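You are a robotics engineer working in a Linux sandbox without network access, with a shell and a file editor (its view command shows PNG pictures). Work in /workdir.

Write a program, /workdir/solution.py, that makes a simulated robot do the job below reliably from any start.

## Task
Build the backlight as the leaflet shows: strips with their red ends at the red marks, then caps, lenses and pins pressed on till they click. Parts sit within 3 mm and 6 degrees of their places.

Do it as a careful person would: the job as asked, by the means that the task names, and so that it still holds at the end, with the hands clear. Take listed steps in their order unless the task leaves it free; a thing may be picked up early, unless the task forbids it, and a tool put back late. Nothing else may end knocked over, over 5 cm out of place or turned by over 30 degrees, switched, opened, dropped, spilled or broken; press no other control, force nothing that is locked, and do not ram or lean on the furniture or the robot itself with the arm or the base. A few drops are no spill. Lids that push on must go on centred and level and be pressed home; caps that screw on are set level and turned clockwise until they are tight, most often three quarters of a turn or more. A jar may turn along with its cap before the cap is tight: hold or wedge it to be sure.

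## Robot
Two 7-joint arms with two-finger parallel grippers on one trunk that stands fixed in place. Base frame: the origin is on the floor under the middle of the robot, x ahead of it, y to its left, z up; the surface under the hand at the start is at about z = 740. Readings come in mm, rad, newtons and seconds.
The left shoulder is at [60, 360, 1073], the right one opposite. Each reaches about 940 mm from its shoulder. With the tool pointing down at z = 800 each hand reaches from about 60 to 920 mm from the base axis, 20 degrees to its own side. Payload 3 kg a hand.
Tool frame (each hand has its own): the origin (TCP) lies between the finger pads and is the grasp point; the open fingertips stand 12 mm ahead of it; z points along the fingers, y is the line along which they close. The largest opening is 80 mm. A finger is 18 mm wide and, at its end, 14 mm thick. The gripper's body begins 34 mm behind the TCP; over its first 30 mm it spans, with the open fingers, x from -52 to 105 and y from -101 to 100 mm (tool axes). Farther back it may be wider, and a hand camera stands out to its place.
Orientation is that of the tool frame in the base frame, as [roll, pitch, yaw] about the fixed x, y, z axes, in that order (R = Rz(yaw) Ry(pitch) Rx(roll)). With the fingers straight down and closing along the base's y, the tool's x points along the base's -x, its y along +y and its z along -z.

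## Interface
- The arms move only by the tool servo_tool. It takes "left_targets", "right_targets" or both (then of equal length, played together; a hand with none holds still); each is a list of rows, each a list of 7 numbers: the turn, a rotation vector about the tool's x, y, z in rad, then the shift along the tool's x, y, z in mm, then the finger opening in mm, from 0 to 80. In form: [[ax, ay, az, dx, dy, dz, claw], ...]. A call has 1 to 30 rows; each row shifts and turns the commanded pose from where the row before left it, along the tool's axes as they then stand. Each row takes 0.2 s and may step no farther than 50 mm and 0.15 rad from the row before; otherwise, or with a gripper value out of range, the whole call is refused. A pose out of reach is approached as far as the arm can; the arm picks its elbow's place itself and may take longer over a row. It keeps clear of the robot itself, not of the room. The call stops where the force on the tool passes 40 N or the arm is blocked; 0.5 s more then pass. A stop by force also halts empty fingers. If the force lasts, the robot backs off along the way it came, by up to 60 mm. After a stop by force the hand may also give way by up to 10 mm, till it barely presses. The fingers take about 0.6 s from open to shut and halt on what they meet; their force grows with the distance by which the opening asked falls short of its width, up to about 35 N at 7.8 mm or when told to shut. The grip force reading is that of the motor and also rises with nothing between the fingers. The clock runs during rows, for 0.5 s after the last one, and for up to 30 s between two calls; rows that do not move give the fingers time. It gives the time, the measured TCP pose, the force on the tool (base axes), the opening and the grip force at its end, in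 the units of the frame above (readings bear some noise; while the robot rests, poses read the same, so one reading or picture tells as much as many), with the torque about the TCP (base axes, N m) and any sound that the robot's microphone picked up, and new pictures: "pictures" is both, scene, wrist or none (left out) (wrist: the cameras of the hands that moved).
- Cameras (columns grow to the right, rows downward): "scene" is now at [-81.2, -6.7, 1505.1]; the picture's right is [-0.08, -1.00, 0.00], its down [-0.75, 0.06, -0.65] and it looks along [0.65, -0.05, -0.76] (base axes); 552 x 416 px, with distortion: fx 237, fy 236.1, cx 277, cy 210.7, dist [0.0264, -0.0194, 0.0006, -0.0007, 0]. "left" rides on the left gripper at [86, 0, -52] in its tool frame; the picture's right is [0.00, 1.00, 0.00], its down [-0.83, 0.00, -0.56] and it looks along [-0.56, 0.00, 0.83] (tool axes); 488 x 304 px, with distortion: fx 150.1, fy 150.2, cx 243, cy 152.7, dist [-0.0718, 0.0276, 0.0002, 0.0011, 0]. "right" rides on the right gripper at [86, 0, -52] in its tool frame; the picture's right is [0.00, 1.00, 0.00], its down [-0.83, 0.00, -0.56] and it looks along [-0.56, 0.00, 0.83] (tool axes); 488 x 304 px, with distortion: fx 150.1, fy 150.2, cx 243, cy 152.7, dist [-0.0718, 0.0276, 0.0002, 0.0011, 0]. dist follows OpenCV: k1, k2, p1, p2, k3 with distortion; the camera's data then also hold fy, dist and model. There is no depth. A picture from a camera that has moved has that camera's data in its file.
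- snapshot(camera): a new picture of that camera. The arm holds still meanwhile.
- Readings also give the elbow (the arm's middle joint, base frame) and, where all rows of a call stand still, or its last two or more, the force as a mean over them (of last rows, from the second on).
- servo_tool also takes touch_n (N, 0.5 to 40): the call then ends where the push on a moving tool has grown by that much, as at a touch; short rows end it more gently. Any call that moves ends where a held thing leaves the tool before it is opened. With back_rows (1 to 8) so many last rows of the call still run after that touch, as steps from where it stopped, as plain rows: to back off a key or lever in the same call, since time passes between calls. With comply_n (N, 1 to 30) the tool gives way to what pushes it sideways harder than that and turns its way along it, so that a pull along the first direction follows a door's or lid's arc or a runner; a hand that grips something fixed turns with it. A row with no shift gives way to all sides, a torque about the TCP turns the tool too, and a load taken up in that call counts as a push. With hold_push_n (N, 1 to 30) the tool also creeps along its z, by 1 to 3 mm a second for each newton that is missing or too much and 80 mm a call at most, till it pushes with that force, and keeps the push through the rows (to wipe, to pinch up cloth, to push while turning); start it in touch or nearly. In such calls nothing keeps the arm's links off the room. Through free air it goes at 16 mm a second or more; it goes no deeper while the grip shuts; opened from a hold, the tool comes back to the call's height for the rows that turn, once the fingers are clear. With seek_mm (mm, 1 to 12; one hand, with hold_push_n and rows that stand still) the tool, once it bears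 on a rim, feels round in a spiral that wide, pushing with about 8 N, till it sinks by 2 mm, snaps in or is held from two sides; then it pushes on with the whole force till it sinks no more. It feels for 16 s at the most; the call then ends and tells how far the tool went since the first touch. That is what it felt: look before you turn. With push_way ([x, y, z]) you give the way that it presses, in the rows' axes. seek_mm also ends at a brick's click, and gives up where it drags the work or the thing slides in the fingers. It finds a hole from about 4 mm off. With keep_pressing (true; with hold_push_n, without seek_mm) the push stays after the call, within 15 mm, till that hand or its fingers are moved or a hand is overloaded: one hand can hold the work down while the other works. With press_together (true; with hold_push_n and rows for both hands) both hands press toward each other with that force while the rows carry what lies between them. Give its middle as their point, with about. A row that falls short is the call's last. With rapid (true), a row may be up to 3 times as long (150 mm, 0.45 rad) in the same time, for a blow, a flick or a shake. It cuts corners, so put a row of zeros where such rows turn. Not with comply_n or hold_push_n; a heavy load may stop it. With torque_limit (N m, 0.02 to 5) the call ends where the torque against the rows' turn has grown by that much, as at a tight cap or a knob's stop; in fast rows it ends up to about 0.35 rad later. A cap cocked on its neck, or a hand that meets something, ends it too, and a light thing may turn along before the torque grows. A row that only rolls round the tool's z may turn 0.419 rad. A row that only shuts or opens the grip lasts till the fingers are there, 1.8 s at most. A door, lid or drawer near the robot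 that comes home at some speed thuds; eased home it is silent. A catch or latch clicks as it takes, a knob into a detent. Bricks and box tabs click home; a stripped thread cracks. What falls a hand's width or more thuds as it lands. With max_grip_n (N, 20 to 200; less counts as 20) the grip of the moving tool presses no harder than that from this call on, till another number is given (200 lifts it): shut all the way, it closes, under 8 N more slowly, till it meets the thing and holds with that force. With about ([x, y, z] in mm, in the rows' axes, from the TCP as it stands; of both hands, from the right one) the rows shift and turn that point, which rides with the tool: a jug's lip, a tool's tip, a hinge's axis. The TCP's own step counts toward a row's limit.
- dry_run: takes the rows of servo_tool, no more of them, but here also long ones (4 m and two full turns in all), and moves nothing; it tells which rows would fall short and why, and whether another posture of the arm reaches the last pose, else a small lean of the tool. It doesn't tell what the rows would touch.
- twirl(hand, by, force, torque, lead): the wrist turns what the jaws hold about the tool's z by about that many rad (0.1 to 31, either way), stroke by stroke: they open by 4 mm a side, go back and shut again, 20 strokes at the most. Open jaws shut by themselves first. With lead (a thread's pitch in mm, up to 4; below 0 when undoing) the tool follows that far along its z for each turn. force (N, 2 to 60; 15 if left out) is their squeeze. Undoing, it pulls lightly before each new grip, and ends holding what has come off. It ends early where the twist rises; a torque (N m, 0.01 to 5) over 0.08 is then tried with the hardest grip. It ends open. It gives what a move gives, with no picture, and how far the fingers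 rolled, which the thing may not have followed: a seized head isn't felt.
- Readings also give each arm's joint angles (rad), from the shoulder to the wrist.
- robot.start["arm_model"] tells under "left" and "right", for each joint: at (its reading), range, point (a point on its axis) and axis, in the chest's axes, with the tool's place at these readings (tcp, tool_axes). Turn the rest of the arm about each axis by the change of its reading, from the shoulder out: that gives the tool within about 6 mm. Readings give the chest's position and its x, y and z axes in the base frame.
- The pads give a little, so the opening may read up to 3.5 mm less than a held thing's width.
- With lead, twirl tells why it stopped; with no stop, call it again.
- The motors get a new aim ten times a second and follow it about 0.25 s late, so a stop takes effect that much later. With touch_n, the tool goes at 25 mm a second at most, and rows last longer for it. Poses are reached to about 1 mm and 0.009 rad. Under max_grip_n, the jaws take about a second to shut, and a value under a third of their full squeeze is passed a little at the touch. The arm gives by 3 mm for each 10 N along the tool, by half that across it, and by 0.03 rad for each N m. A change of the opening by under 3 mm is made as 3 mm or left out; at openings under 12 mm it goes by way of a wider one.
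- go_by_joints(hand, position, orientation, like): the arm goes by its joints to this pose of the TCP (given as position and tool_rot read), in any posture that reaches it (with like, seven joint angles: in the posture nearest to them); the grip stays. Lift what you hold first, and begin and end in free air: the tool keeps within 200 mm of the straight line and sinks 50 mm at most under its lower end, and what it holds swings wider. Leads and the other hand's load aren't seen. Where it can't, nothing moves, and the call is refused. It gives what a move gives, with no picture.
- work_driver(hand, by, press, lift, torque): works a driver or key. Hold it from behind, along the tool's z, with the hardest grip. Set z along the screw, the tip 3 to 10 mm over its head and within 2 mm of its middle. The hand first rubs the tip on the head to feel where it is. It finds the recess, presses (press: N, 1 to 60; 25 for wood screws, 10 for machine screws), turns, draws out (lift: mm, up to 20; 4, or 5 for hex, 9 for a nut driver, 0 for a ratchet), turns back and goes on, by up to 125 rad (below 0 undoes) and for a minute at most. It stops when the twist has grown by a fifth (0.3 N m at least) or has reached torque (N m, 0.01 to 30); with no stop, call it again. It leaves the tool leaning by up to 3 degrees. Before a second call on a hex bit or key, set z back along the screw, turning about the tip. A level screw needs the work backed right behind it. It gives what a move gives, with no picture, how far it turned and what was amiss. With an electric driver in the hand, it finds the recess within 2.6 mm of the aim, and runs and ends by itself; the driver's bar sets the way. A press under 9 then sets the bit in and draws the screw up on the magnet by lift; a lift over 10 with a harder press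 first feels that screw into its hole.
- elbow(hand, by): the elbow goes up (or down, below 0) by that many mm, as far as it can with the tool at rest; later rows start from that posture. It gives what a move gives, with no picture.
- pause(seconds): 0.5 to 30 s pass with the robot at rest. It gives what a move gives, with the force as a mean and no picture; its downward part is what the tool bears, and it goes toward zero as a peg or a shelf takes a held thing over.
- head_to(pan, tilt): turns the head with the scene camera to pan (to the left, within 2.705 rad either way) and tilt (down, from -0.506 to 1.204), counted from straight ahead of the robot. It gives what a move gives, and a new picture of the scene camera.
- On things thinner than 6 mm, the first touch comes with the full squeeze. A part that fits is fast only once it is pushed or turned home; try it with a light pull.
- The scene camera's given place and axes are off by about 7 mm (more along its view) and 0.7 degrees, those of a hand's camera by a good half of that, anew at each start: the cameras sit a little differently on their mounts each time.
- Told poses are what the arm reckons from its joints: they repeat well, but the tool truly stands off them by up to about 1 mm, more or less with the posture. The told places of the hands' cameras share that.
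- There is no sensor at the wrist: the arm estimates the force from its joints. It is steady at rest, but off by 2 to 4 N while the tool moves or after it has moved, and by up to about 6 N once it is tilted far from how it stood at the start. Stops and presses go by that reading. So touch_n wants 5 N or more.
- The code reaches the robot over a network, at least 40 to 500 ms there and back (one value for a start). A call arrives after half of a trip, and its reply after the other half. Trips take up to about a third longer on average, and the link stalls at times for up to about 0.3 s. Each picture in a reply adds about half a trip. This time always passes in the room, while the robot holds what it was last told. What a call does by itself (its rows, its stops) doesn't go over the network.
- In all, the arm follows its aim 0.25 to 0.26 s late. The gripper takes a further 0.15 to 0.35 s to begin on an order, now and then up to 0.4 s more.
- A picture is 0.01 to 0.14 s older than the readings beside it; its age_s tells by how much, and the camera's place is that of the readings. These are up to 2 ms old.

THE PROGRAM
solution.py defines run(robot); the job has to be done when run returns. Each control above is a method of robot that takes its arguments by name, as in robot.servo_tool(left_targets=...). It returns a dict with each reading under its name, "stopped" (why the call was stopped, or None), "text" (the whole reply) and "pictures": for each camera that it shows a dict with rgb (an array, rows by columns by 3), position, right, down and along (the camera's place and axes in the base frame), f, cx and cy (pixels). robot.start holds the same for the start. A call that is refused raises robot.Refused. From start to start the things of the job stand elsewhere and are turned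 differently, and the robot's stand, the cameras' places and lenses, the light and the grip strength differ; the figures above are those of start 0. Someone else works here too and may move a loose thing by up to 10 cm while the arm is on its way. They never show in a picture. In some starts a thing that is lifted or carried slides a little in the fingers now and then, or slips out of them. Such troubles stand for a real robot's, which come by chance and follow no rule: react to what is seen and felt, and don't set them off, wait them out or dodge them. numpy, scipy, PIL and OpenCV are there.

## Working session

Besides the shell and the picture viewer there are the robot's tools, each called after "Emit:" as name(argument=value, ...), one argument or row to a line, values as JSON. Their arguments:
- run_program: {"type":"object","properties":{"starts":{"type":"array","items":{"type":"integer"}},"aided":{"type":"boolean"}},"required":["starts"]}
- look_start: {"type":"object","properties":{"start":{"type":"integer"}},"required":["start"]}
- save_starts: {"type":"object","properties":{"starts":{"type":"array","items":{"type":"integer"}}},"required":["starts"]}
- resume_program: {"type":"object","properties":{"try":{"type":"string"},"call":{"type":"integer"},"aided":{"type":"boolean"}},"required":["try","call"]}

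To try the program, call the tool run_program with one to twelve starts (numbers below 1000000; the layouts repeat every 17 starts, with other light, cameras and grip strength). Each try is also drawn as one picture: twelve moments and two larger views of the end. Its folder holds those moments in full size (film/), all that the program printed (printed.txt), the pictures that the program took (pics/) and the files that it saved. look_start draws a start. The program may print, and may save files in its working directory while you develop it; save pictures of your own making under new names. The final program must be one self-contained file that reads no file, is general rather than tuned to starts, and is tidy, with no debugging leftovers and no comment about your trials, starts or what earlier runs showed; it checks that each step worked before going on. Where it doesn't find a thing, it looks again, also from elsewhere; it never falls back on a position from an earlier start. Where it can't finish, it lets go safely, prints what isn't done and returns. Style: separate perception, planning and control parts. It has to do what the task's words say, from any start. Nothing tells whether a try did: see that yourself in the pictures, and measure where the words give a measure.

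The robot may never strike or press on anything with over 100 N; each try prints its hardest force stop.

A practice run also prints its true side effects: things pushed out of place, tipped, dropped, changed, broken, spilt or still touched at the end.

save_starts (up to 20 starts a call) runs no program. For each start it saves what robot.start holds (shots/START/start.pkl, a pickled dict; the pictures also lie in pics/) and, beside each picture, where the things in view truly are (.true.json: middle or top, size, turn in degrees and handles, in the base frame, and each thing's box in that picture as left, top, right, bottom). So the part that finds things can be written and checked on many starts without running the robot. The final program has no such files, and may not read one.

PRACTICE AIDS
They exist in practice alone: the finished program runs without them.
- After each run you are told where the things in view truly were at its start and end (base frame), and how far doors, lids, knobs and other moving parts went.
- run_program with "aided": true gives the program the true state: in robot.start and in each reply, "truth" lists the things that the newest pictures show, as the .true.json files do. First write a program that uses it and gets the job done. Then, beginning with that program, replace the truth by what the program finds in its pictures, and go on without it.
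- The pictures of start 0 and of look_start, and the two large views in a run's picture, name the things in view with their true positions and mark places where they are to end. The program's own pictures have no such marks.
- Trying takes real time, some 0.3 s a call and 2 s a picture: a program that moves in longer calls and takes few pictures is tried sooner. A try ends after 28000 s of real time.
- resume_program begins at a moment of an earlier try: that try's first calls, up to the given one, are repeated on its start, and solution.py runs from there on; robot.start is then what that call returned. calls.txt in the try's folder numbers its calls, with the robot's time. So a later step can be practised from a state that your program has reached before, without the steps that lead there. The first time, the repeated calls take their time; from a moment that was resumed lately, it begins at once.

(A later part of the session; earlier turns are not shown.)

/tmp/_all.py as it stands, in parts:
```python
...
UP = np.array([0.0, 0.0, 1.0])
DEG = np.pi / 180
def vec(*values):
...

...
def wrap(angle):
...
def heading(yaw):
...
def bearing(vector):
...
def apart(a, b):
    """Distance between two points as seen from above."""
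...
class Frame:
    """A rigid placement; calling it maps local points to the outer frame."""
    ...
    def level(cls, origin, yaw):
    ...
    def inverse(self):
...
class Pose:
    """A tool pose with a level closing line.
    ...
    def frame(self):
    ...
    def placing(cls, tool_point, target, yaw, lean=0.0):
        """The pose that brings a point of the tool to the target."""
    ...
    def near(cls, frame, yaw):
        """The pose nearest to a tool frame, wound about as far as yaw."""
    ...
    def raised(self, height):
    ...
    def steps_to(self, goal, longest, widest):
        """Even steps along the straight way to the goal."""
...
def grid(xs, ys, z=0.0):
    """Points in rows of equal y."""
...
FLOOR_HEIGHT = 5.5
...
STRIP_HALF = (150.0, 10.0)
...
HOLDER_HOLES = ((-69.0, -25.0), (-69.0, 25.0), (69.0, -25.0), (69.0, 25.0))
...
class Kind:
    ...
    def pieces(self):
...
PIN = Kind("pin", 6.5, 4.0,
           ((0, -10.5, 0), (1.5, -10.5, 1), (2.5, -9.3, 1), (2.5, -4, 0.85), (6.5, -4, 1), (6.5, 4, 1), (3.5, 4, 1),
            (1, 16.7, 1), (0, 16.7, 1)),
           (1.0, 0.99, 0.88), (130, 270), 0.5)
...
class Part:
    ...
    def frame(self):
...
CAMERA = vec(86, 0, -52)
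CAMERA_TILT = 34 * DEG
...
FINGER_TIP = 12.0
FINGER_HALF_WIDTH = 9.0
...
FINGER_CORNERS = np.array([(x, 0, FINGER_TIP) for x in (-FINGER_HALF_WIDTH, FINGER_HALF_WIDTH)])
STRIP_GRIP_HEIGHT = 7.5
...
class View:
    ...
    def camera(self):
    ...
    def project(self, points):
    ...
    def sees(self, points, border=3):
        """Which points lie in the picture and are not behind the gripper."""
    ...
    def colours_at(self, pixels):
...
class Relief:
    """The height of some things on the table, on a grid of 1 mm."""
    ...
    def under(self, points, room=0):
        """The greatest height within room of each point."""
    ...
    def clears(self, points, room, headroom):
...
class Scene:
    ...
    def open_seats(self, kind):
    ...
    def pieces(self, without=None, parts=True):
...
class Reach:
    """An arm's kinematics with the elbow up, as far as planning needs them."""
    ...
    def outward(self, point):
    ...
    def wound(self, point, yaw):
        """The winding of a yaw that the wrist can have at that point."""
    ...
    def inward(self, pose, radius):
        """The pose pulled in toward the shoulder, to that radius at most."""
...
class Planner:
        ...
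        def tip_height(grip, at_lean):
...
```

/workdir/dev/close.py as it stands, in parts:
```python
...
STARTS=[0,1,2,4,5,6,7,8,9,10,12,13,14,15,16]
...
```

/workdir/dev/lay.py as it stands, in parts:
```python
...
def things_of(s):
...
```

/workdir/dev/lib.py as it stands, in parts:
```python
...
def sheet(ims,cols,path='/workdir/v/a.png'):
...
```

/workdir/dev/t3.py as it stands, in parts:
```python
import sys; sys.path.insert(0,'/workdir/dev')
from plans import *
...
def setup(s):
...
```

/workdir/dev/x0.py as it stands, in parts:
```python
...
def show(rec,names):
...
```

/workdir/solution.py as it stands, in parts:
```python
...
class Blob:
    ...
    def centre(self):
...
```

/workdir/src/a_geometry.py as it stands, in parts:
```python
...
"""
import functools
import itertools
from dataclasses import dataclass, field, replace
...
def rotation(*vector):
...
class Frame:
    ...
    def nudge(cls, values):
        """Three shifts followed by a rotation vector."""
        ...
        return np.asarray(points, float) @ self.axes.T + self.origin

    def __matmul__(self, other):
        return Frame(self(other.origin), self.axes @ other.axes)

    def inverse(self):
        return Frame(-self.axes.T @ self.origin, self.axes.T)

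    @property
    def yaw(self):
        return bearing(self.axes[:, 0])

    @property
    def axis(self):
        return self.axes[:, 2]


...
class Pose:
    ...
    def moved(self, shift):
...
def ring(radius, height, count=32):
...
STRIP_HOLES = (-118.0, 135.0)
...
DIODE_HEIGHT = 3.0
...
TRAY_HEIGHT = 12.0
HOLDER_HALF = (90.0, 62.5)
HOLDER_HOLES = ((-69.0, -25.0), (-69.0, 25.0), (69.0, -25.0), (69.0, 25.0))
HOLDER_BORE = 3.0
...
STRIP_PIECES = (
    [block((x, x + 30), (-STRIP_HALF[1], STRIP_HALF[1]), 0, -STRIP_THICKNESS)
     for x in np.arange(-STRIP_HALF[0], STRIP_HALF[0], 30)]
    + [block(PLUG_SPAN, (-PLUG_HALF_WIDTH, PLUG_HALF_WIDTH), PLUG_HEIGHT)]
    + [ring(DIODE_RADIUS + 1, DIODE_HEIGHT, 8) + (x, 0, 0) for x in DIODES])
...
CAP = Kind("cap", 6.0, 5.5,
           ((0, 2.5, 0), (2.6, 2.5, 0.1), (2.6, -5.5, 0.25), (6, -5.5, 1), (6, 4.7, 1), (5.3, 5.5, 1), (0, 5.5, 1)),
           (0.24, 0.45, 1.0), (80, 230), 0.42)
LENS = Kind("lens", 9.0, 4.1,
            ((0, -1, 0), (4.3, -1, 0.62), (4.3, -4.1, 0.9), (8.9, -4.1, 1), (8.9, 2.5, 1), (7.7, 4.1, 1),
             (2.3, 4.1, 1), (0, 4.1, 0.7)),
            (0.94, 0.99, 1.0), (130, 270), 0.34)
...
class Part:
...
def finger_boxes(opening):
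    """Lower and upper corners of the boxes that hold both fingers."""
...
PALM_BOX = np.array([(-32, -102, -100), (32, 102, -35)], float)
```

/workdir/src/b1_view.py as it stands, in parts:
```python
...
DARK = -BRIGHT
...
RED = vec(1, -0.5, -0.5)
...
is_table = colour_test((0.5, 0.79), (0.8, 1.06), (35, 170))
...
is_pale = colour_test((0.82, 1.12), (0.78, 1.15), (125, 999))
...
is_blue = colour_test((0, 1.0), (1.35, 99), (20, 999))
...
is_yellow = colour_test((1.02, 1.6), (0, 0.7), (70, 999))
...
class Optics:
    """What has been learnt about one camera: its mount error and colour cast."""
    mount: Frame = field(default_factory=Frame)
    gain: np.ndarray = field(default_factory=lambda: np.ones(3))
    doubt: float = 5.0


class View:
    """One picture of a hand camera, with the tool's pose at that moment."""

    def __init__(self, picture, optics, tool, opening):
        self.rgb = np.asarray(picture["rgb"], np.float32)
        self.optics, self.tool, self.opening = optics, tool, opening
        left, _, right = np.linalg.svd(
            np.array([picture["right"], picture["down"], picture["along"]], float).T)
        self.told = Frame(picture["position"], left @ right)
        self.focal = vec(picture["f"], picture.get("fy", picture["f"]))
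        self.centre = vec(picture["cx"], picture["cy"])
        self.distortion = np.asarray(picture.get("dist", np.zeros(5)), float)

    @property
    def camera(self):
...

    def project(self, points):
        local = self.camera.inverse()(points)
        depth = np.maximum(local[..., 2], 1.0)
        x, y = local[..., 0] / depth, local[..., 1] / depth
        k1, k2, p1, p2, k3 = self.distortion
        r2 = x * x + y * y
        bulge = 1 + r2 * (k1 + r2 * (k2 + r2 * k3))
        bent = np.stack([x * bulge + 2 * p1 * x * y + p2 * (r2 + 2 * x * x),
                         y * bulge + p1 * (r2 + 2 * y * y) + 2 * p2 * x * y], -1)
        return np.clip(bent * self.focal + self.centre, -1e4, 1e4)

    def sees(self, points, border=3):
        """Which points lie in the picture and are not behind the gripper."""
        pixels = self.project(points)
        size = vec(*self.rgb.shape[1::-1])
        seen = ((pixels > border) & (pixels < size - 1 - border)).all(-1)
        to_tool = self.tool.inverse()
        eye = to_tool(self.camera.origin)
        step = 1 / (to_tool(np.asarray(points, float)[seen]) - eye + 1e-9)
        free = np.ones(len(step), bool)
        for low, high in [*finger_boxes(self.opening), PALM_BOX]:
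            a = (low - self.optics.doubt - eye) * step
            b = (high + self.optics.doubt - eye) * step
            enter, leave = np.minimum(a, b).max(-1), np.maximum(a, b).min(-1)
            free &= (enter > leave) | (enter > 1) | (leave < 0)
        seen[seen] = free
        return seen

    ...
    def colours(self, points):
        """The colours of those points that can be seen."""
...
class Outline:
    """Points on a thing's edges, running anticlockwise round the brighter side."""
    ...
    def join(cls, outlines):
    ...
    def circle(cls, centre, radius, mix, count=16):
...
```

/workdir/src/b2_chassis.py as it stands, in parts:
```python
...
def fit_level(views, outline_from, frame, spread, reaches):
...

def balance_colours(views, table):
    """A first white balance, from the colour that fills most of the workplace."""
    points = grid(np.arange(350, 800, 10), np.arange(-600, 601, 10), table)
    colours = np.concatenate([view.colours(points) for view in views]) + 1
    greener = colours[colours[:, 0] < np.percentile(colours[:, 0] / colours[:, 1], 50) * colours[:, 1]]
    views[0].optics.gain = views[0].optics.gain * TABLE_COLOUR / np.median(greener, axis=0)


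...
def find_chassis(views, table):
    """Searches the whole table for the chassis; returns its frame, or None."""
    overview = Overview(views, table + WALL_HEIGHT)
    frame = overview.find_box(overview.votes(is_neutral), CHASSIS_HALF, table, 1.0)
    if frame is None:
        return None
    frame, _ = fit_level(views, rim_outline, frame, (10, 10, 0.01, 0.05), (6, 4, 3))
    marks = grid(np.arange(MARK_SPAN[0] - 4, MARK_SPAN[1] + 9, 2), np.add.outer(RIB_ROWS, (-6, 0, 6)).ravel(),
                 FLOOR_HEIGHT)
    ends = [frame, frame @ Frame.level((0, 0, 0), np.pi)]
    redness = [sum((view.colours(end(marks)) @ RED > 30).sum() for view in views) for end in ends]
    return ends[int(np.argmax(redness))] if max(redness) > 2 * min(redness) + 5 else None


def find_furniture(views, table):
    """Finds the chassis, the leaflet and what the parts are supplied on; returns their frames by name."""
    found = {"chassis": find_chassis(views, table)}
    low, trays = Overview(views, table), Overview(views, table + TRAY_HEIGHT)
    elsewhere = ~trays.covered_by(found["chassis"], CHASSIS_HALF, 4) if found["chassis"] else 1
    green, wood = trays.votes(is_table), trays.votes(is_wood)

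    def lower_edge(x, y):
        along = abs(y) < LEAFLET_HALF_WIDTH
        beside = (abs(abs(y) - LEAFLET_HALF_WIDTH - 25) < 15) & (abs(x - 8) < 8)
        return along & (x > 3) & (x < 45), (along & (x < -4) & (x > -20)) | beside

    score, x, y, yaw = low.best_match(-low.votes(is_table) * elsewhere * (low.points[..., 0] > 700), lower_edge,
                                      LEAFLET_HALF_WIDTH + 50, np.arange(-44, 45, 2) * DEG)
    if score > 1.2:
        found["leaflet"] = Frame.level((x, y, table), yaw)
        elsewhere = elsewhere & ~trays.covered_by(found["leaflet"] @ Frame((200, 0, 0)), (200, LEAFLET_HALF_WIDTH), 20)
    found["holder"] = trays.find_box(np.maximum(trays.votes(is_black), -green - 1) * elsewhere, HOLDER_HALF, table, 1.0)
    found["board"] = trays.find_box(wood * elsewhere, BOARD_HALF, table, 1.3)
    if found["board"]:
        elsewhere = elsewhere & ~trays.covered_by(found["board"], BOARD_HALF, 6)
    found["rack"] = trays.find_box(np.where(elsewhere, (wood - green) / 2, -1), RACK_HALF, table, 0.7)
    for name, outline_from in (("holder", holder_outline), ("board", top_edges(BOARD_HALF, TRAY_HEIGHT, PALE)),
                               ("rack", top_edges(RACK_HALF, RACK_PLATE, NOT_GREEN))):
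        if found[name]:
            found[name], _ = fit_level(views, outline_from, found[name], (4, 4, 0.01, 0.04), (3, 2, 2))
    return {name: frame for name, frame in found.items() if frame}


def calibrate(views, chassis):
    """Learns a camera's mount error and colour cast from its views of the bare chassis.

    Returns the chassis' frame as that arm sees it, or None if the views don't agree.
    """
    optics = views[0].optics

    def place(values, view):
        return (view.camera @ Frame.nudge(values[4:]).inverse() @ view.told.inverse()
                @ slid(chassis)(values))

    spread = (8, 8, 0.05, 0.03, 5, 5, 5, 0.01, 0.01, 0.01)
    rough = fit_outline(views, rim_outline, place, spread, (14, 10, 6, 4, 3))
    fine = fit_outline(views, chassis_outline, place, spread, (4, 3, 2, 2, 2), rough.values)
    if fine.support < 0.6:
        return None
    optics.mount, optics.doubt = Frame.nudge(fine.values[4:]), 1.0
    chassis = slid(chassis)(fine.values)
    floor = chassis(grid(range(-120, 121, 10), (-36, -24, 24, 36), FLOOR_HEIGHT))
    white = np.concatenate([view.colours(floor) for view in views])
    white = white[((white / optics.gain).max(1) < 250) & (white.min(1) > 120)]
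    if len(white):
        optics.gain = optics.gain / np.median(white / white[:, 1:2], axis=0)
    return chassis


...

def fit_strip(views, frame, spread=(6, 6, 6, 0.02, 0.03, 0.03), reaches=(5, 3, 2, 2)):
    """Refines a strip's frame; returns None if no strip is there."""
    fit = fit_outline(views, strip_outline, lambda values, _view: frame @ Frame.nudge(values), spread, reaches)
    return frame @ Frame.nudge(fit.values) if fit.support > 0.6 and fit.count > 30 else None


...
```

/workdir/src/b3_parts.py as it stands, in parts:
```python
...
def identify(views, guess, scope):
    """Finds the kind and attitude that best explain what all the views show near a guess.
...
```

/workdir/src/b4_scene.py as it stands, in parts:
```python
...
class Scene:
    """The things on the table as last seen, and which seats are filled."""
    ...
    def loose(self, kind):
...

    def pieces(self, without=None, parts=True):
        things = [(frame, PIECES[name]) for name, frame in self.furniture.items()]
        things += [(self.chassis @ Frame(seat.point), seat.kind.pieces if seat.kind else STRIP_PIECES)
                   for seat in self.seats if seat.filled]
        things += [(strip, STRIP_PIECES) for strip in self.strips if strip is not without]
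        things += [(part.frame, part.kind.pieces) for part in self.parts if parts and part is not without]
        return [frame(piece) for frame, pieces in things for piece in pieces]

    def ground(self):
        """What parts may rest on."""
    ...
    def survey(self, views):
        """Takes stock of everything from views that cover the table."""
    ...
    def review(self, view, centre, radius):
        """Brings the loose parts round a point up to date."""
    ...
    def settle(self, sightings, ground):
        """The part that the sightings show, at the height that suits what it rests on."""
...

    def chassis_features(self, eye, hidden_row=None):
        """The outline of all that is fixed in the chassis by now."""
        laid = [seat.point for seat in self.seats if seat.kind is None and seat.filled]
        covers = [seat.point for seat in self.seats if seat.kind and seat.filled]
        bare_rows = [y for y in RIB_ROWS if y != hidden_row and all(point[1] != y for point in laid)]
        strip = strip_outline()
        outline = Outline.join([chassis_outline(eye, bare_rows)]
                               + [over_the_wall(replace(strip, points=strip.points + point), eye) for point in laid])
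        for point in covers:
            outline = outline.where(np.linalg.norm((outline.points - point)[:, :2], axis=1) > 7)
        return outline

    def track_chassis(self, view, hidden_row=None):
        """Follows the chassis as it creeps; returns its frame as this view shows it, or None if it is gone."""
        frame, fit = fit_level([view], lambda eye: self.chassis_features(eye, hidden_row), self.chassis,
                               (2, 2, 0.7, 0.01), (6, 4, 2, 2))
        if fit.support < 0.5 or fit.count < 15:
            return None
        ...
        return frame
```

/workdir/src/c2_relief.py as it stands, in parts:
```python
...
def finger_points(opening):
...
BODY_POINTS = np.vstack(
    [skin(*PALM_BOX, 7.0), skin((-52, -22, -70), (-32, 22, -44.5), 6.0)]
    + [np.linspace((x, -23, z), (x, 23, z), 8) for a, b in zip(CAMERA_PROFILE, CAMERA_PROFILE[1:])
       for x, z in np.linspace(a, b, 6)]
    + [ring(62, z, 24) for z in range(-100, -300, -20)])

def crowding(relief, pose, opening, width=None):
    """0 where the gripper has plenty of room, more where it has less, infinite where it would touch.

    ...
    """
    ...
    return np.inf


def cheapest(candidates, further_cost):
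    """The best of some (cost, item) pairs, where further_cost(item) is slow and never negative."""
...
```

```bash
cd /workdir && cat > src/c3_planner.py <<'E'


@dataclass
class Transfer:
    """How a strip or a part is to be taken, and how it is to be put down again.

    grip is the thing's origin in the tool's frame, and put_tilt the tilt that
    a part will have, toward the way the camera faces, with the tool at put_lean.
    """
    side: str
    pick: Pose
    opening: float
    grip: np.ndarray
    put_lean: float
    put_tilt: float = 0.0
    seating: bool = True


class Planner:
    """Chooses poses and routes that the arms can reach and that touch nothing."""

    YAWS = np.arange(0, 360, 15) * DEG
    LEAN_RANGE = (-50 * DEG, 35 * DEG)
    LEAN_OVER_HOLDER = 41 * DEG
    TRAVEL_HEIGHT = 46.0
    DETOUR_COST = 5.0
    PARKING = vec(380, 520, 220)
    STATIONS = ((690, 420), (660, 120), (420, 120), (430, 420))

    def __init__(self, scene, arms, without=None):
        self.scene, self.arms = scene, arms
        self.relief = Relief(scene.table, scene.pieces(without))

    def _turn_cost(self, side, yaw):
        return 0.2 * abs(yaw - self.arms[side].pose.yaw)

    def _pose(self, side, grip, target, yaw, lean):
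        return Pose.placing(grip, target, self.arms[side].reach.wound(target, yaw), lean)

    def _effort(self, side, pose, opening, width=None):
        strain = self.arms[side].reach.strain(pose)
        trespass = max(0.0, -self.arms[side].reach.mirror * pose.position[1] - 250) / 25
        return strain + trespass + crowding(self.relief, pose, opening, width) if np.isfinite(strain) else strain

    # Ways and views

    def route(self, side, goal, load):
        """A safe way from where an arm stands to the goal, with load's points in its hand, or None."""
        arm = self.arms[side]
        points = np.vstack([BODY_POINTS, finger_points(round(arm.opening))[::3], load])

        def lifted(pose):
            return pose.raised(max(0.0, self.scene.table + self.TRAVEL_HEIGHT - pose.frame(points)[:, 2].min()))

        def safe(way):
            steps = [step for a, b in zip(way, way[1:]) for step in a.steps_to(b, 15, 0.1)]
            return all(arm.reach.strain(step, 1) < np.inf and self.relief.clears(step.frame(points), 6, 1.5)
                       for step in steps)

        ends = [lifted(arm.pose), lifted(goal)]
        for radius, leaning, rise in itertools.product((900, 640, 540, 450), (1, 0), (0, 70)):
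            first, last = (arm.reach.inward(end, radius).raised(rise) for end in ends)
            vias = [first, lifted(replace(first, lean=leaning * first.lean)),
                    lifted(replace(last, lean=leaning * last.lean)), last]
            way = [ends[0], *vias, ends[1]]
            if safe(way):
                return way + [goal]
        return None

    def parking(self, side):
        """Where an arm is out of the other one's way."""
        return Pose(self.PARKING * (1, self.arms[side].reach.mirror, 1) + self.scene.table * UP, 0.0)

    def stations(self, side, turn):
        """Poses that overlook an arm's half of the table; each turn has other ones."""
        mirror = self.arms[side].reach.mirror
        shift, yaw = (55 * heading(2.4 * turn), 25 * DEG * np.sin(2 * turn)) if turn else (np.zeros(3), 0.0)
        poses = [self._pose(side, CAMERA, vec(x, mirror * y, self.scene.table + 280) + shift, mirror * yaw, -18 * DEG)
                 for x, y in self.STATIONS]
        choices = [[self.arms[side].reach.inward(pose, radius) for radius in (900, 680, 640, 600)] for pose in poses]
        usable = [[pose for pose in choice if self._effort(side, pose, 40) < np.inf] for choice in choices]
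        return [choice[0] for choice in usable if choice]

    def look(self, side, target, distance, slant=0.0, yaws=YAWS):
        """The cost and the pose of a clear view of a point, from about that distance and angle off the vertical."""
        def ray(yaw, off):
            return heading(yaw) * np.sin(slant + off) - UP * np.cos(slant + off)

        def pose(yaw, off, aside, length):
            return self._pose(side, CAMERA, target - length * ray(yaw, off), yaw, slant + off + aside - CAMERA_TILT)

        def further_cost(choice):
            sight_line = target - np.arange(22, choice[3], 3)[:, None] * ray(*choice[:2])
            return self._effort(side, pose(*choice).raised(-12), 40) if self.relief.clears(sight_line, 3, 0) else np.inf

        candidates = [(self._turn_cost(side, self.arms[side].reach.wound(target, yaw)) + abs(off) / 8
                       + abs(aside - 12) / 20 + further * 4, (yaw, off * DEG, aside * DEG, distance * (1 + further)))
                      for yaw in yaws for off in (0, -12, 12, 24, 36) for aside in (0, 12, 24)
                      for further in (0, 0.2, 0.5)]
        cost, choice = cheapest(candidates, further_cost)
        return cost, choice and pose(*choice)

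    def calibration_looks(self, side):
        """Views of the chassis from several sides and distances."""
        chassis, reach = self.scene.chassis, self.arms[side].reach
        looks = [self.look(side, chassis((x, 0, FLOOR_HEIGHT)), distance, slant * DEG,
                           reach.outward(chassis.origin) + (reach.mirror * turn + vec(0, -15, 15)) * DEG)
                 for x, distance, slant, turn in ((0, 270, 4, 0), (-70, 170, 0, 45), (-70, 150, 24, 0),
                                                  (40, 170, 0, -30), (-60, 170, 0, -90))]
        return [pose for _, pose in looks if pose]

    def bench(self, near, room=45):
        """Free places on the table, each with a cost for its distance."""
        places = self.scene.bare_table * (1, 1, 0) + self.scene.table * UP
        places = places[self.relief.under(places, room) < self.scene.table + 1]
        return [(apart(place, near) / 120, place) for place in places]

    def probe(self, side):
        """A pose in which the shut fingertips would just touch a free place on the table, or None."""
        reach = self.arms[side].reach
        poses = [(cost, Pose(place + FINGER_TIP * UP, reach.outward(place)))
                 for cost, place in self.bench(self.scene.chassis.origin, 60)]
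        return cheapest(poses, lambda pose: self._effort(side, pose.raised(1), 0))[1]

    # Strips

    def strip_transfer(self, strip):
        """The best way to take a strip that is to be laid on a bare rib, or None."""
        def pick(side, hold):
            tool = strip @ hold.inverse()
            return Pose.near(tool, self.arms[side].reach.wound(tool.origin, bearing(tool.axes[:, 1]) - np.pi / 2))

        def further_cost(choice):
            side, hold, opening = choice
            effort = self._effort(side, pick(side, hold), opening, 2 * STRIP_HALF[1])
            return effort + self.rib(side, hold)[0] if np.isfinite(effort) else effort

        candidates = [(abs(offset) / 30 + abs(lean) / 8 + height - STRIP_GRIP_HEIGHT + (34 - opening) / 3,
                       (side, Pose(vec(offset, 0, height), flip, lean * DEG).frame.inverse(), opening))
                      for side in self.arms for offset in (0, -18, 18, -45, 45, -64, 64) for flip in (0, np.pi)
                      for lean in (0, -10, 10, -20, 20) for height in STRIP_GRIP_HEIGHT + vec(0, 1.5, 3, 3.5)
                      for opening in (34, 27)]
        _, choice = cheapest(candidates, further_cost)
        if choice is None:
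            return None
        side, hold, opening = choice
        return Transfer(side, pick(side, hold), opening, hold.origin, pick(side, hold).lean)

    def laying(self, side, hold, place):
        """The pose that brings a strip, held like that, to a place."""
        tool = place @ hold.inverse()
        return Pose.near(tool, self.arms[side].reach.wound(tool.origin, bearing(tool.axes[:, 1]) - np.pi / 2))

    def rib(self, side, hold):
        """The cost of the best bare rib for a strip held like that, and its seat with the tool's pose.

        Far ribs come first, so that no strip is carried over a laid one.
        """
        chassis, rack = self.scene.chassis, self.scene.furniture.get("rack", self.scene.chassis)
        seats = sorted(self.scene.open_seats(None), key=lambda seat: -apart(chassis(seat.point), rack.origin))
        candidates = [(0.5 * rank, (seat, self.laying(side, hold, chassis @ Frame(seat.point))))
                      for rank, seat in enumerate(seats)]
        return cheapest(candidates, lambda pair: 1.5 * self._effort(side, pair[1], 27, 2 * STRIP_HALF[1]))

    # Caps, lenses and pins

    def part_transfer(self, part):
        """The best way to bring a part to a seat, or else one step nearer to that, or None."""
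        cost, transfer = self._transfer(part, True)
        if cost > self.DETOUR_COST:
            detour_cost, detour = self._transfer(part, False)
            if detour_cost + self.DETOUR_COST < cost:
                return detour
        return transfer

    def _handlings(self, part, advance):
        """The cost, yaw, pick lean, put lean and final tilt of each way of handling a part.

        To advance is to seat an upright part, to stand up a lying one and to lay down an inverted one.
        """
        if part.upright or part.inverted:
            starts = [(yaw, sign * np.pi * part.inverted) for yaw in self.YAWS for sign in (1, -1)[:1 + part.inverted]]
        else:
            starts = [(part.yaw, part.tilt), (part.yaw + np.pi, -part.tilt)]
        low, high = self.LEAN_RANGE
        for yaw, tilt in starts:
            if part.upright or not advance:
                yield from ((abs(lean) / 8, yaw, lean * DEG, lean * DEG, tilt) for lean in (0, -10, 10, -20, 20, -30, 30))
                continue
            turn = tilt / 2 if part.inverted else tilt
            for lean in np.linspace(low, high, 18):
                put_lean = np.clip(lean + turn, low, self.LEAN_OVER_HOLDER if part.kind is PIN else high)
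                short = abs(lean + turn - put_lean) / DEG
                if short < (6 if part.kind is PIN else 11):
                    yield short / 4 + abs(lean + put_lean) / (30 * DEG), yaw, lean, put_lean, tilt - (put_lean - lean)

    @staticmethod
    def _grips(part, lean, put_lean, put_tilt, seating):
        """The cost of each point of the pads at which the part's centre may be held."""
        axis = Pose(np.zeros(3), 0, put_lean).frame.axes.T @ vec(np.sin(put_tilt), 0, np.cos(put_tilt))
        line = np.arange(*part.kind.drum, 0.2)[:, None] * axis
        put_clearance = replace(part, tilt=abs(put_tilt)).clearance
        for x, z in itertools.product((0, -1.5, 1.5, -3, 3, -5, 5), np.arange(6, 15, 0.5)):
            grip = vec(x, 0, z)
            contact = 0.2 * (abs(grip + line - (0, 0, 3)) < FINGER_HALF_WIDTH - 0.3).all(1).sum()
            room = part.clearance + tip_height(grip, lean)
            drop = max(0.0, 0.5 - put_clearance - tip_height(grip, put_lean))
            if contact > 2.4 and room > (1.3 if seating else 0.45) and drop < 5:
                yield (0.6 * max(0, 6 - contact) + 0.1 * abs(x) + 0.1 * abs(room - 3) + 0.6 * max(0, 1.5 - room)
                       + 0.4 * drop), grip

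    def _transfer(self, part, advance):
        seating = advance and part.upright
        width = 2 * part.kind.radius
        grips = functools.lru_cache(lambda *angles: sorted(self._grips(part, *angles, seating), key=lambda g: g[0])[:12])
        seat_cost = functools.lru_cache(lambda side, lean, *grip: self.seat(side, part.kind, vec(*grip), lean)[0])
        candidates = []
        for side, (cost, yaw, lean, put_lean, put_tilt) in itertools.product(self.arms, self._handlings(part, advance)):
            rough = self._pose(side, vec(0, 0, 10), part.centre, yaw, lean)
            if np.isfinite(self.arms[side].reach.strain(rough, 1)):
                candidates += [(cost + grip_cost + gap_cost + self._turn_cost(side, rough.yaw),
                                (side, yaw, lean, width + 2 * gap, grip, put_lean, put_tilt))
                               for grip_cost, grip in grips(lean, put_lean, put_tilt)
                               for gap_cost, gap in ((0, 6), (1, 4), (3, 2.5))]

        def build(side, yaw, lean, opening, grip, *put):
            return Transfer(side, self._pose(side, grip, part.centre, yaw, lean), opening, grip, *put, seating)

        def further_cost(choice):
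            transfer = build(*choice)
            effort = self._effort(transfer.side, transfer.pick, transfer.opening, width)
            if seating and np.isfinite(effort):
                effort += seat_cost(transfer.side, transfer.put_lean, *transfer.grip)
            return effort

        cost, choice = cheapest(candidates, further_cost)
        if choice and not seating:
            cost += self.place(build(*choice), part)[0]
        return cost, build(*choice) if np.isfinite(cost) else None

    def seat(self, side, kind, grip, lean):
        """The cost of the best open seat for a part held like that, and that seat with the tool's pose."""
        chassis = self.scene.chassis
        candidates = []
        for seat, yaw in itertools.product(self.scene.open_seats(kind), self.YAWS):
            pose = self._pose(side, grip, chassis(seat.point), yaw, lean)
            poor_view = (abs(chassis.inverse()(pose.frame(CAMERA))[:2]) - (90, 50)).clip(0).sum() / 60
            candidates.append((poor_view + self._turn_cost(side, pose.yaw), (seat, pose)))
        return cheapest(candidates, lambda pair: 1.5 * self._effort(side, pair[1], 2 * kind.radius + 8))

    def place(self, transfer, part):
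        """The cost of the place from which a part is best taken on, and that place with the tool's pose.

        An upright pin goes into a hole of the holder, all else onto the table.
        """
        put = replace(part, tilt=abs(transfer.put_tilt))
        width = 2 * part.kind.radius
        height = max(put.clearance, 0.5 - tip_height(transfer.grip, transfer.put_lean))
        places = ([(0.0, hole) for hole in self.scene.free_holes()] if part.kind is PIN and put.upright
                  else self.bench(part.centre))
        seat_costs = {side: self.seat(side, part.kind, vec(0, 0, 10), 0.0)[0] if put.upright else 0.0 for side in self.arms}

        def next_effort(side, place, yaw, lean):
            return self._effort(side, self._pose(side, vec(0, 0, 12), place + 7.5 * UP, yaw, lean), width + 12)

        @functools.lru_cache(None)
        def next_cost(index, yaw):
            low, high = self.LEAN_RANGE
            if put.upright or put.inverted:
                ways = [(turn, 0.0 if put.upright else low) for turn in self.YAWS[::4]]
            else:
                ways = [(yaw, low), (yaw + np.pi, high)]
            return min(seat_costs[side] + (side != transfer.side) + next_effort(side, places[index][1], *way)
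                       for side in self.arms for way in ways)

        def pose_at(index, yaw):
            return self._pose(transfer.side, transfer.grip, places[index][1] + height * UP, yaw, transfer.put_lean)

        def further_cost(choice):
            index, yaw = choice
            effort = self._effort(transfer.side, pose_at(index, yaw), width + 12)
            top_toward = 0.0 if put.upright or put.inverted else yaw + np.pi * (transfer.put_tilt < 0)
            return effort + next_cost(index, top_toward) if np.isfinite(effort) else effort

        cost, choice = cheapest([(cost + 0.1 * abs(wrap(yaw - transfer.pick.yaw)), (index, yaw))
                                 for index, (cost, _) in enumerate(places) for yaw in self.YAWS], further_cost)
        return cost, choice and (places[choice[0]][1], pose_at(*choice))
E
python3 - <<'E'
import re
p='/workdir/src/c2_relief.py'; s=open(p).read()
s=s.replace('''def crowding(''','''def tip_height(grip, lean):
    """How far the lowest corner of the fingertips lies above a point of the tool."""
    return Pose(np.zeros(3), 0, lean).frame(FINGER_CORNERS - grip)[:, 2].min()


def crowding(''')
open(p,'w').write(s)
p='/workdir/src/c3_planner.py'; s=open(p).read()
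s=s.replace('''        def pick(side, hold):
            tool = strip @ hold.inverse()
            return Pose.near(tool, self.arms[side].reach.wound(tool.origin, bearing(tool.axes[:, 1]) - np.pi / 2))

        def further_cost(choice):
            side, hold, opening = choice
            effort = self._effort(side, pick(side, hold), opening''','''        def further_cost(choice):
            side, hold, opening = choice
            effort = self._effort(side, self.laying(side, hold, strip), opening''')
s=s.replace('''        return Transfer(side, pick(side, hold), opening, hold.origin, pick(side, hold).lean)''','''        pick = self.laying(side, hold, strip)
        return Transfer(side, pick, opening, hold.origin, pick.lean)''')
open(p,'w').write(s)
E
cat > dev/t6.py <<'E'
import sys; sys.path.insert(0,'/workdir/dev')
from plans import *
# holder holes: crops of close looks
from t3 import setup
from close import STARTS
ims=[]
for s in STARTS:
    V,T=setup(s)
    H=[t for t in T if 'holder' in t['name']]
    if not H: continue
    h=Frame.level((*H[0]['centre'][:2],740),(H[0]['yaw']+90)*DEG)
    P=h(np.array([(x,y,12) for x,y in HOLDER_HOLES]))
    c=[(np.linalg.norm(v.camera.origin-h.origin)-40*v.sees(P).sum(),k) for k,v in V.items()]
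    v=V[min(c)[1]]
    G=h(grid(np.arange(-100,100,.6),np.arange(-70,70,.6),12))
    im=(v.colours_at(v.project(G))*2.5).clip(0,255).astype(np.uint8)
    ims.append(cv2.putText(im,f'{s} {np.linalg.norm(v.camera.origin-h.origin):.0f}',(2,14),0,.5,(255,255,0)))
sheet(ims,4)
E
python3 dev/t6.py
```

```text
(no output)
```

View /workdir/v/a.png

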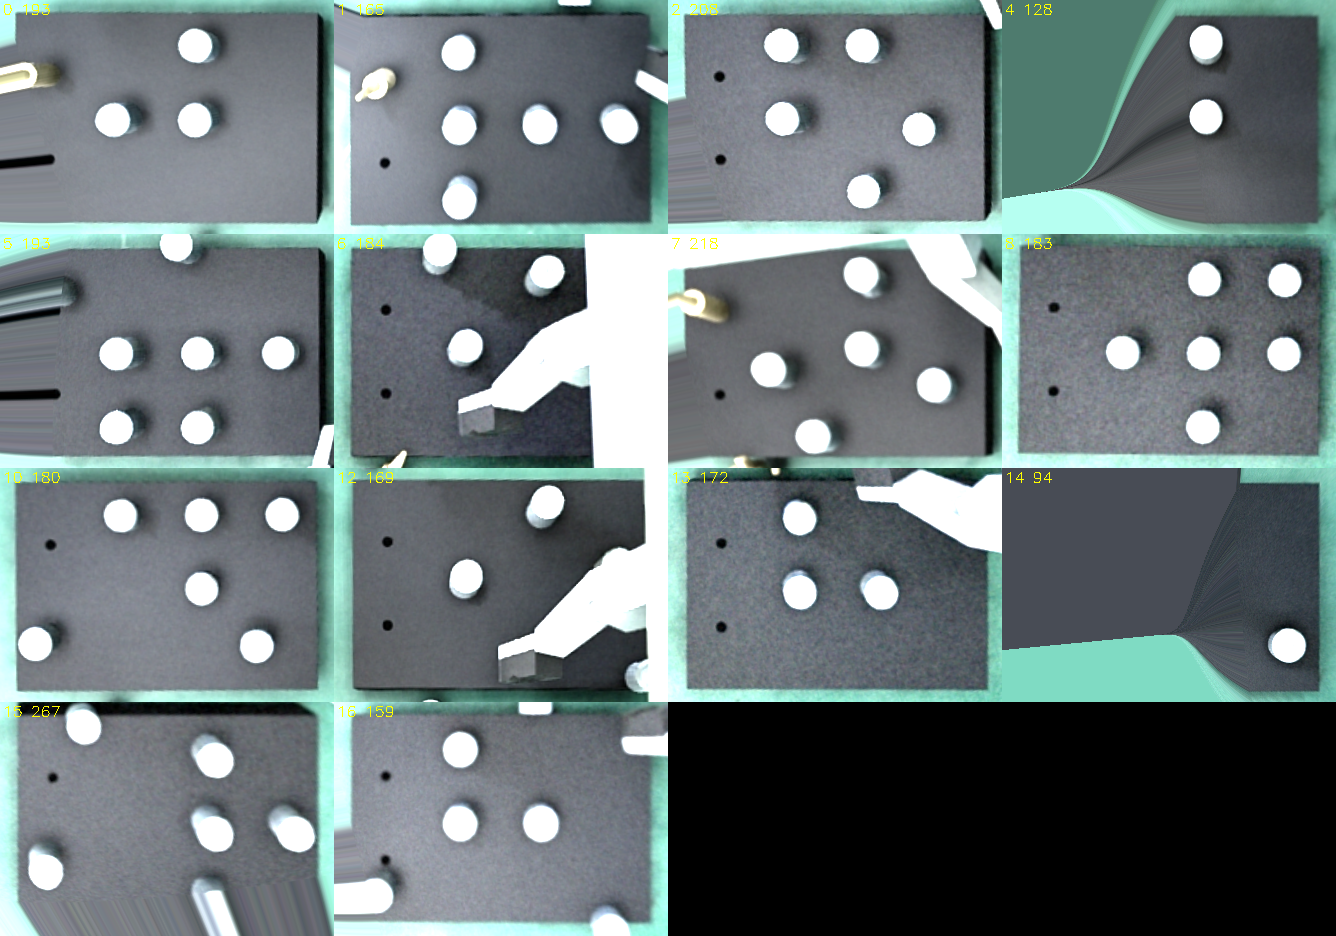

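```bash
cd /workdir && python3 - <<'E'
def sub(p,a,b):
    p='/workdir/src/'+p; s=open(p).read(); assert s.count(a)==1,(p,a,s.count(a)); open(p,'w').write(s.replace(a,b))
sub('a_geometry.py','HOLDER_HOLES = ((-69.0, -25.0), (-69.0, 25.0), (69.0, -25.0), (69.0, 25.0))','HOLDER_HOLES = ((-69.0, -25.0, TRAY_HEIGHT), (-69.0, 25.0, TRAY_HEIGHT))')
sub('a_geometry.py','import functools\n','import copy\nimport functools\n')
sub('b1_view.py','''    """One picture of a hand camera, with the tool's pose at that moment."""

    def __init__(self, picture, optics, tool, opening):
        self.rgb = np.asarray(picture["rgb"], np.float32)
        self.optics, self.tool, self.opening = optics, tool, opening
''','''    """One picture of a hand camera, with the tool's pose and the points of its load at that moment."""

    def __init__(self, picture, optics, tool, opening, load=()):
        self.rgb = np.asarray(picture["rgb"], np.float32)
        self.optics, self.tool = optics, tool
        self.gripper_boxes = [*finger_boxes(opening), PALM_BOX]
        self.load_boxes = [(load.min(0), load.max(0))] if len(load) else []
''')
sub('b1_view.py','''    def project(self, points):''','''    @property
    def of_load(self):
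        """The same view for looking at the load instead of past it."""
        view = copy.copy(self)
        view.load_boxes = []
        return view

    def project(self, points):''')
sub('b1_view.py','are not behind the gripper.','are not behind the gripper or its load.')
sub('b1_view.py','in [*finger_boxes(self.opening), PALM_BOX]:','in self.gripper_boxes + self.load_boxes:')
sub('b2_chassis.py','''    ends = [frame, frame @ Frame.level((0, 0, 0), np.pi)]
    redness = [sum((view.colours(end(marks)) @ RED > 30).sum() for view in views) for end in ends]
    return ends[int(np.argmax(redness))] if max(redness) > 2 * min(redness) + 5 else None
''','''    redness = [sum((view.colours(way(marks)) @ RED > 30).sum() for view in views) for way in both_ways(frame)]
    return both_ways(frame)[int(np.argmax(redness))] if max(redness) > 2 * min(redness) + 5 else None


def darkest_spot(view, point, scope=7.0):
    """Looks for a hole of the holder near a point; returns how much darker than the top it is, and its middle."""
    steps = np.arange(-scope - 4, scope + 4.1, 0.5)
    points = point + grid(steps, steps)
    if not view.sees(point + ring(scope, 0, 8)).all():
        return 0.0, point
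    light = cv2.GaussianBlur(view.colours_at(view.project(points)).mean(-1), (0, 0), 3)
    inner = np.s_[8:-8, 8:-8]
    cell = np.unravel_index(light[inner].argmin(), light[inner].shape)
    return 1 - light[inner][cell] / np.percentile(light, 30), points[inner][cell]


def find_hole(view, point):
    """The middle of the holder's hole near a point, or None."""
    darkness, spot = darkest_spot(view, point)
    if darkness < 0.25:
        return None
    rim = Outline.circle((0, 0, 0), HOLDER_BORE, DARK)
    return fit_level([view], lambda _eye: rim, Frame(spot), (1, 1, 0.01, 0.001), (2, 2))[0].origin
''')
sub('b2_chassis.py','''def balance_colours(''','''def both_ways(frame):
    return [frame, frame @ Frame.level((0, 0, 0), np.pi)]


def balance_colours(''')
sub('b2_chassis.py','''    return {name: frame for name, frame in found.items() if frame}''','''    if found["holder"]:
        found["holder"] = max(both_ways(found["holder"]), key=lambda way: sum(
            darkest_spot(view, hole)[0] ** 2 for view in views for hole in way(HOLDER_HOLES)))
    return {name: frame for name, frame in found.items() if frame}''')
sub('b4_scene.py','''    def pieces(self, without''','''    def free_holes(self):
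        holes = self.furniture["holder"](HOLDER_HOLES) if "holder" in self.furniture else []
        return [hole for hole in holes if all(apart(hole, part.centre) > 12 for part in self.parts)]

    def forget(self, thing):
        self.strips = [strip for strip in self.strips if strip is not thing]
        self.parts = [part for part in self.parts if part is not thing]

    def pieces(self, without''')
sub('b4_scene.py','def chassis_features(self, eye, hidden_row=None):','def chassis_features(self, eye):')
sub('b4_scene.py','if y != hidden_row and all(','if all(')
sub('b4_scene.py','def track_chassis(self, view, hidden_row=None):','def track_chassis(self, view):')
sub('b4_scene.py','''fit_level([view], lambda eye: self.chassis_features(eye, hidden_row), self.chassis,
                               (2, 2, 0.7, 0.01), (6, 4, 2, 2))''','''fit_level([view], self.chassis_features, self.chassis, (2, 2, 0.7, 0.01), (6, 4, 2, 2))''')
s=open('/workdir/src/b4_scene.py').read()
s+='''
    def shows_filled(self, view, seat):
        """Whether a seat is seen to hold its part, or None if the view can't tell."""
        top = self.chassis(seat.point + seat.kind.half_height * UP)
        if not view.sees(top + ring(12, 0, 6)).all():
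            return None
        if seat.kind is CAP:
            return is_blue(view.colours(top + ring(2.5, 0, 8))).mean() > 0.7
        if seat.kind is PIN:
            return is_pale(view.colours(top + ring(4.5, 0, 12))).mean() > 0.5
        diode = self.chassis(seat.point + (DIODE_HEIGHT - LENS.half_height) * UP)
        return is_yellow(view.colours(diode + ring(1.2, 0, 8))).mean() < 0.3
'''
open('/workdir/src/b4_scene.py','w').write(s)
s=open('/workdir/src/b3_parts.py').read()
s+='''

def strip_in_hand(view, hold):
    """Where a strip lies in the tool's frame, even if it has slid or swung between the pads, or None."""
    for shift, swing in itertools.product((0, -7, 7), vec(0, -4, 4, -9, 9, -15, 15) * DEG):
        guess = view.tool @ Frame(hold.origin, hold.axes) @ Frame((shift, 0, 0), rotation(0, swing, 0))
        strip = fit_strip([view.of_load], guess, (3, 0.3, 1.5, 0.01, 0.03, 0.003), least=0.75)
        if strip:
            return view.tool.inverse() @ strip
    return None
'''.replace('Frame(hold.origin, hold.axes)','hold')
open('/workdir/src/b3_parts.py','w').write(s)
sub('b2_chassis.py','reaches=(5, 3, 2, 2)):','least=0.6):')
sub('b2_chassis.py','frame @ Frame.nudge(values), spread, reaches)','frame @ Frame.nudge(values), spread, (5, 3, 2, 2))')
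sub('b2_chassis.py','fit.support > 0.6 and fit.count > 30','fit.support > least and fit.count > 25')
E
cat > src/d_arm.py <<'E'


# =============================================================================
# Control
# =============================================================================

class Setback(Exception):
    """A step did not work; the job takes stock and tries again."""


@dataclass
class Load:
    """What a hand holds: a strip (part None) or a part, with its frame in the tool's."""
    part: Part
    hold: Frame
    transfer: Transfer

    @property
    def width(self):
        return 2 * (self.part.kind.radius if self.part else STRIP_HALF[1])

    @property
    def points(self):
        return self.hold(np.vstack(self.part.kind.pieces if self.part else STRIP_PIECES))


class Arm:
    """One arm: turns routes of poses into rows and keeps its latest readings."""

    LONGEST_ROW = 47.0
    WIDEST_TURN = 0.14
    SETTLING_ROWS = 3
    GIVE_PER_NEWTON = 0.29

    def __init__(self, robot, side):
        self.robot, self.side = robot, side
        self.optics, self.reach = Optics(), Reach(robot.start, side)
        self.reading = robot.start
        self.claw = min(self.opening, 80.0)
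        self.load = None
        self._start_afresh()

    @property
    def tool(self):
        turn = Rotation.from_euler("xyz", self.reading[f"{self.side}_tool_rot"])
        return Frame(self.reading[f"{self.side}_position"], turn.as_matrix())

    @property
    def opening(self):
        return float(self.reading[f"{self.side}_opening"])

    @property
    def push(self):
        """How hard the tool presses down."""
        return float(self.reading[f"{self.side}_contact_force"][2])

    @property
    def clicked(self):
        return any(sound in self.reading["text"].partition("heard")[2] for sound in ("snap", "click"))

    @property
    def holding(self):
        return self.load is not None and -4.5 < self.opening - self.load.width < 1.0

    @property
    def load_points(self):
        return self.load.points if self.load else np.zeros((0, 3))

    def _start_afresh(self):
        """After a stop, the next rows start from where the tool stands."""
        self.aim = self.tool
        roll = self.reach.mirror * self.reading[f"{self.side}_joint angles"][6]
        self.pose = Pose.near(self.aim, self.reach.outward(self.aim.origin) + roll)

    def move(self, *route, claw=None, pace=LONGEST_ROW, rest=0, pictures=None, **options):
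        """Follows the route and then rests for some rows; returns why it stopped, or None."""
        self.claw = self.claw if claw is None else float(np.clip(claw, 0, 80))
        steps, here = [], self.pose
        for goal in route:
            if not np.allclose([*goal.position, goal.yaw, goal.lean], [*here.position, here.yaw, here.lean],
                               rtol=0, atol=1e-4):
                steps += here.steps_to(goal, pace, self.WIDEST_TURN)
                here = goal
        steps += [None] * max(rest, not steps)
        for first in range(0, len(steps), 30):
            rows = []
            for pose in steps[first:first + 30]:
                row = Frame() if pose is None else self.aim.inverse() @ pose.frame
                rows.append([*Rotation.from_matrix(row.axes).as_rotvec().tolist(), *row.origin.tolist(), self.claw])
                if pose is not None:
                    self.aim, self.pose = pose.frame, pose
            if pictures and first + 30 >= len(steps):
                options["pictures"] = pictures
            self.reading = self.robot.servo_tool(**{f"{self.side}_targets": rows}, **options)
            stopped = self.reading["stopped"] or ("out of reach" if "out of reach" in self.reading["text"] else None)
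            if stopped or "hold_push_n" in options:
                self._start_afresh()
                return stopped
        return None

    def travel(self, route, **options):
        """Follows a route through free air and makes sure that the tool has arrived, with its load."""
        for _ in range(3):
            stopped = self.move(*route, rest=self.SETTLING_ROWS, **options)
            if self.load and not self.holding:
                raise Setback(f"the {self.side} hand lost its load")
            if stopped and stopped != "out of reach":
                raise Setback(f"the {self.side} arm stopped on its way: {stopped}")
            miss = route[-1].frame.inverse() @ self.tool
            if np.linalg.norm(miss.origin) < 2.5 and Rotation.from_matrix(miss.axes).magnitude() < 0.025:
                return
            if np.linalg.norm(miss.origin) > 25:
                break
            self.move(rest=self.SETTLING_ROWS)
            self._start_afresh()
            route = route[-1:]
        raise Setback(f"the {self.side} arm did not arrive")

    def look(self, route, **options):
        """Follows a route and returns the hand camera's view from its end."""
        self.travel(route, pictures="wrist", **options)
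        pictures = self.reading["pictures"]
        if self.side not in pictures:
            pictures = self.robot.snapshot(camera=self.side)["pictures"]
        return View(pictures[self.side], self.optics, self.tool, self.opening, self.load_points)

    def rise(self, height):
        """Goes straight up, out of any touch."""
        self.move(self.pose.raised(height), pace=20, rest=self.SETTLING_ROWS)
        self._start_afresh()

    def lower(self, goal, beyond=0.0):
        """Goes down to the goal, or that far beyond it, unless it touches first.

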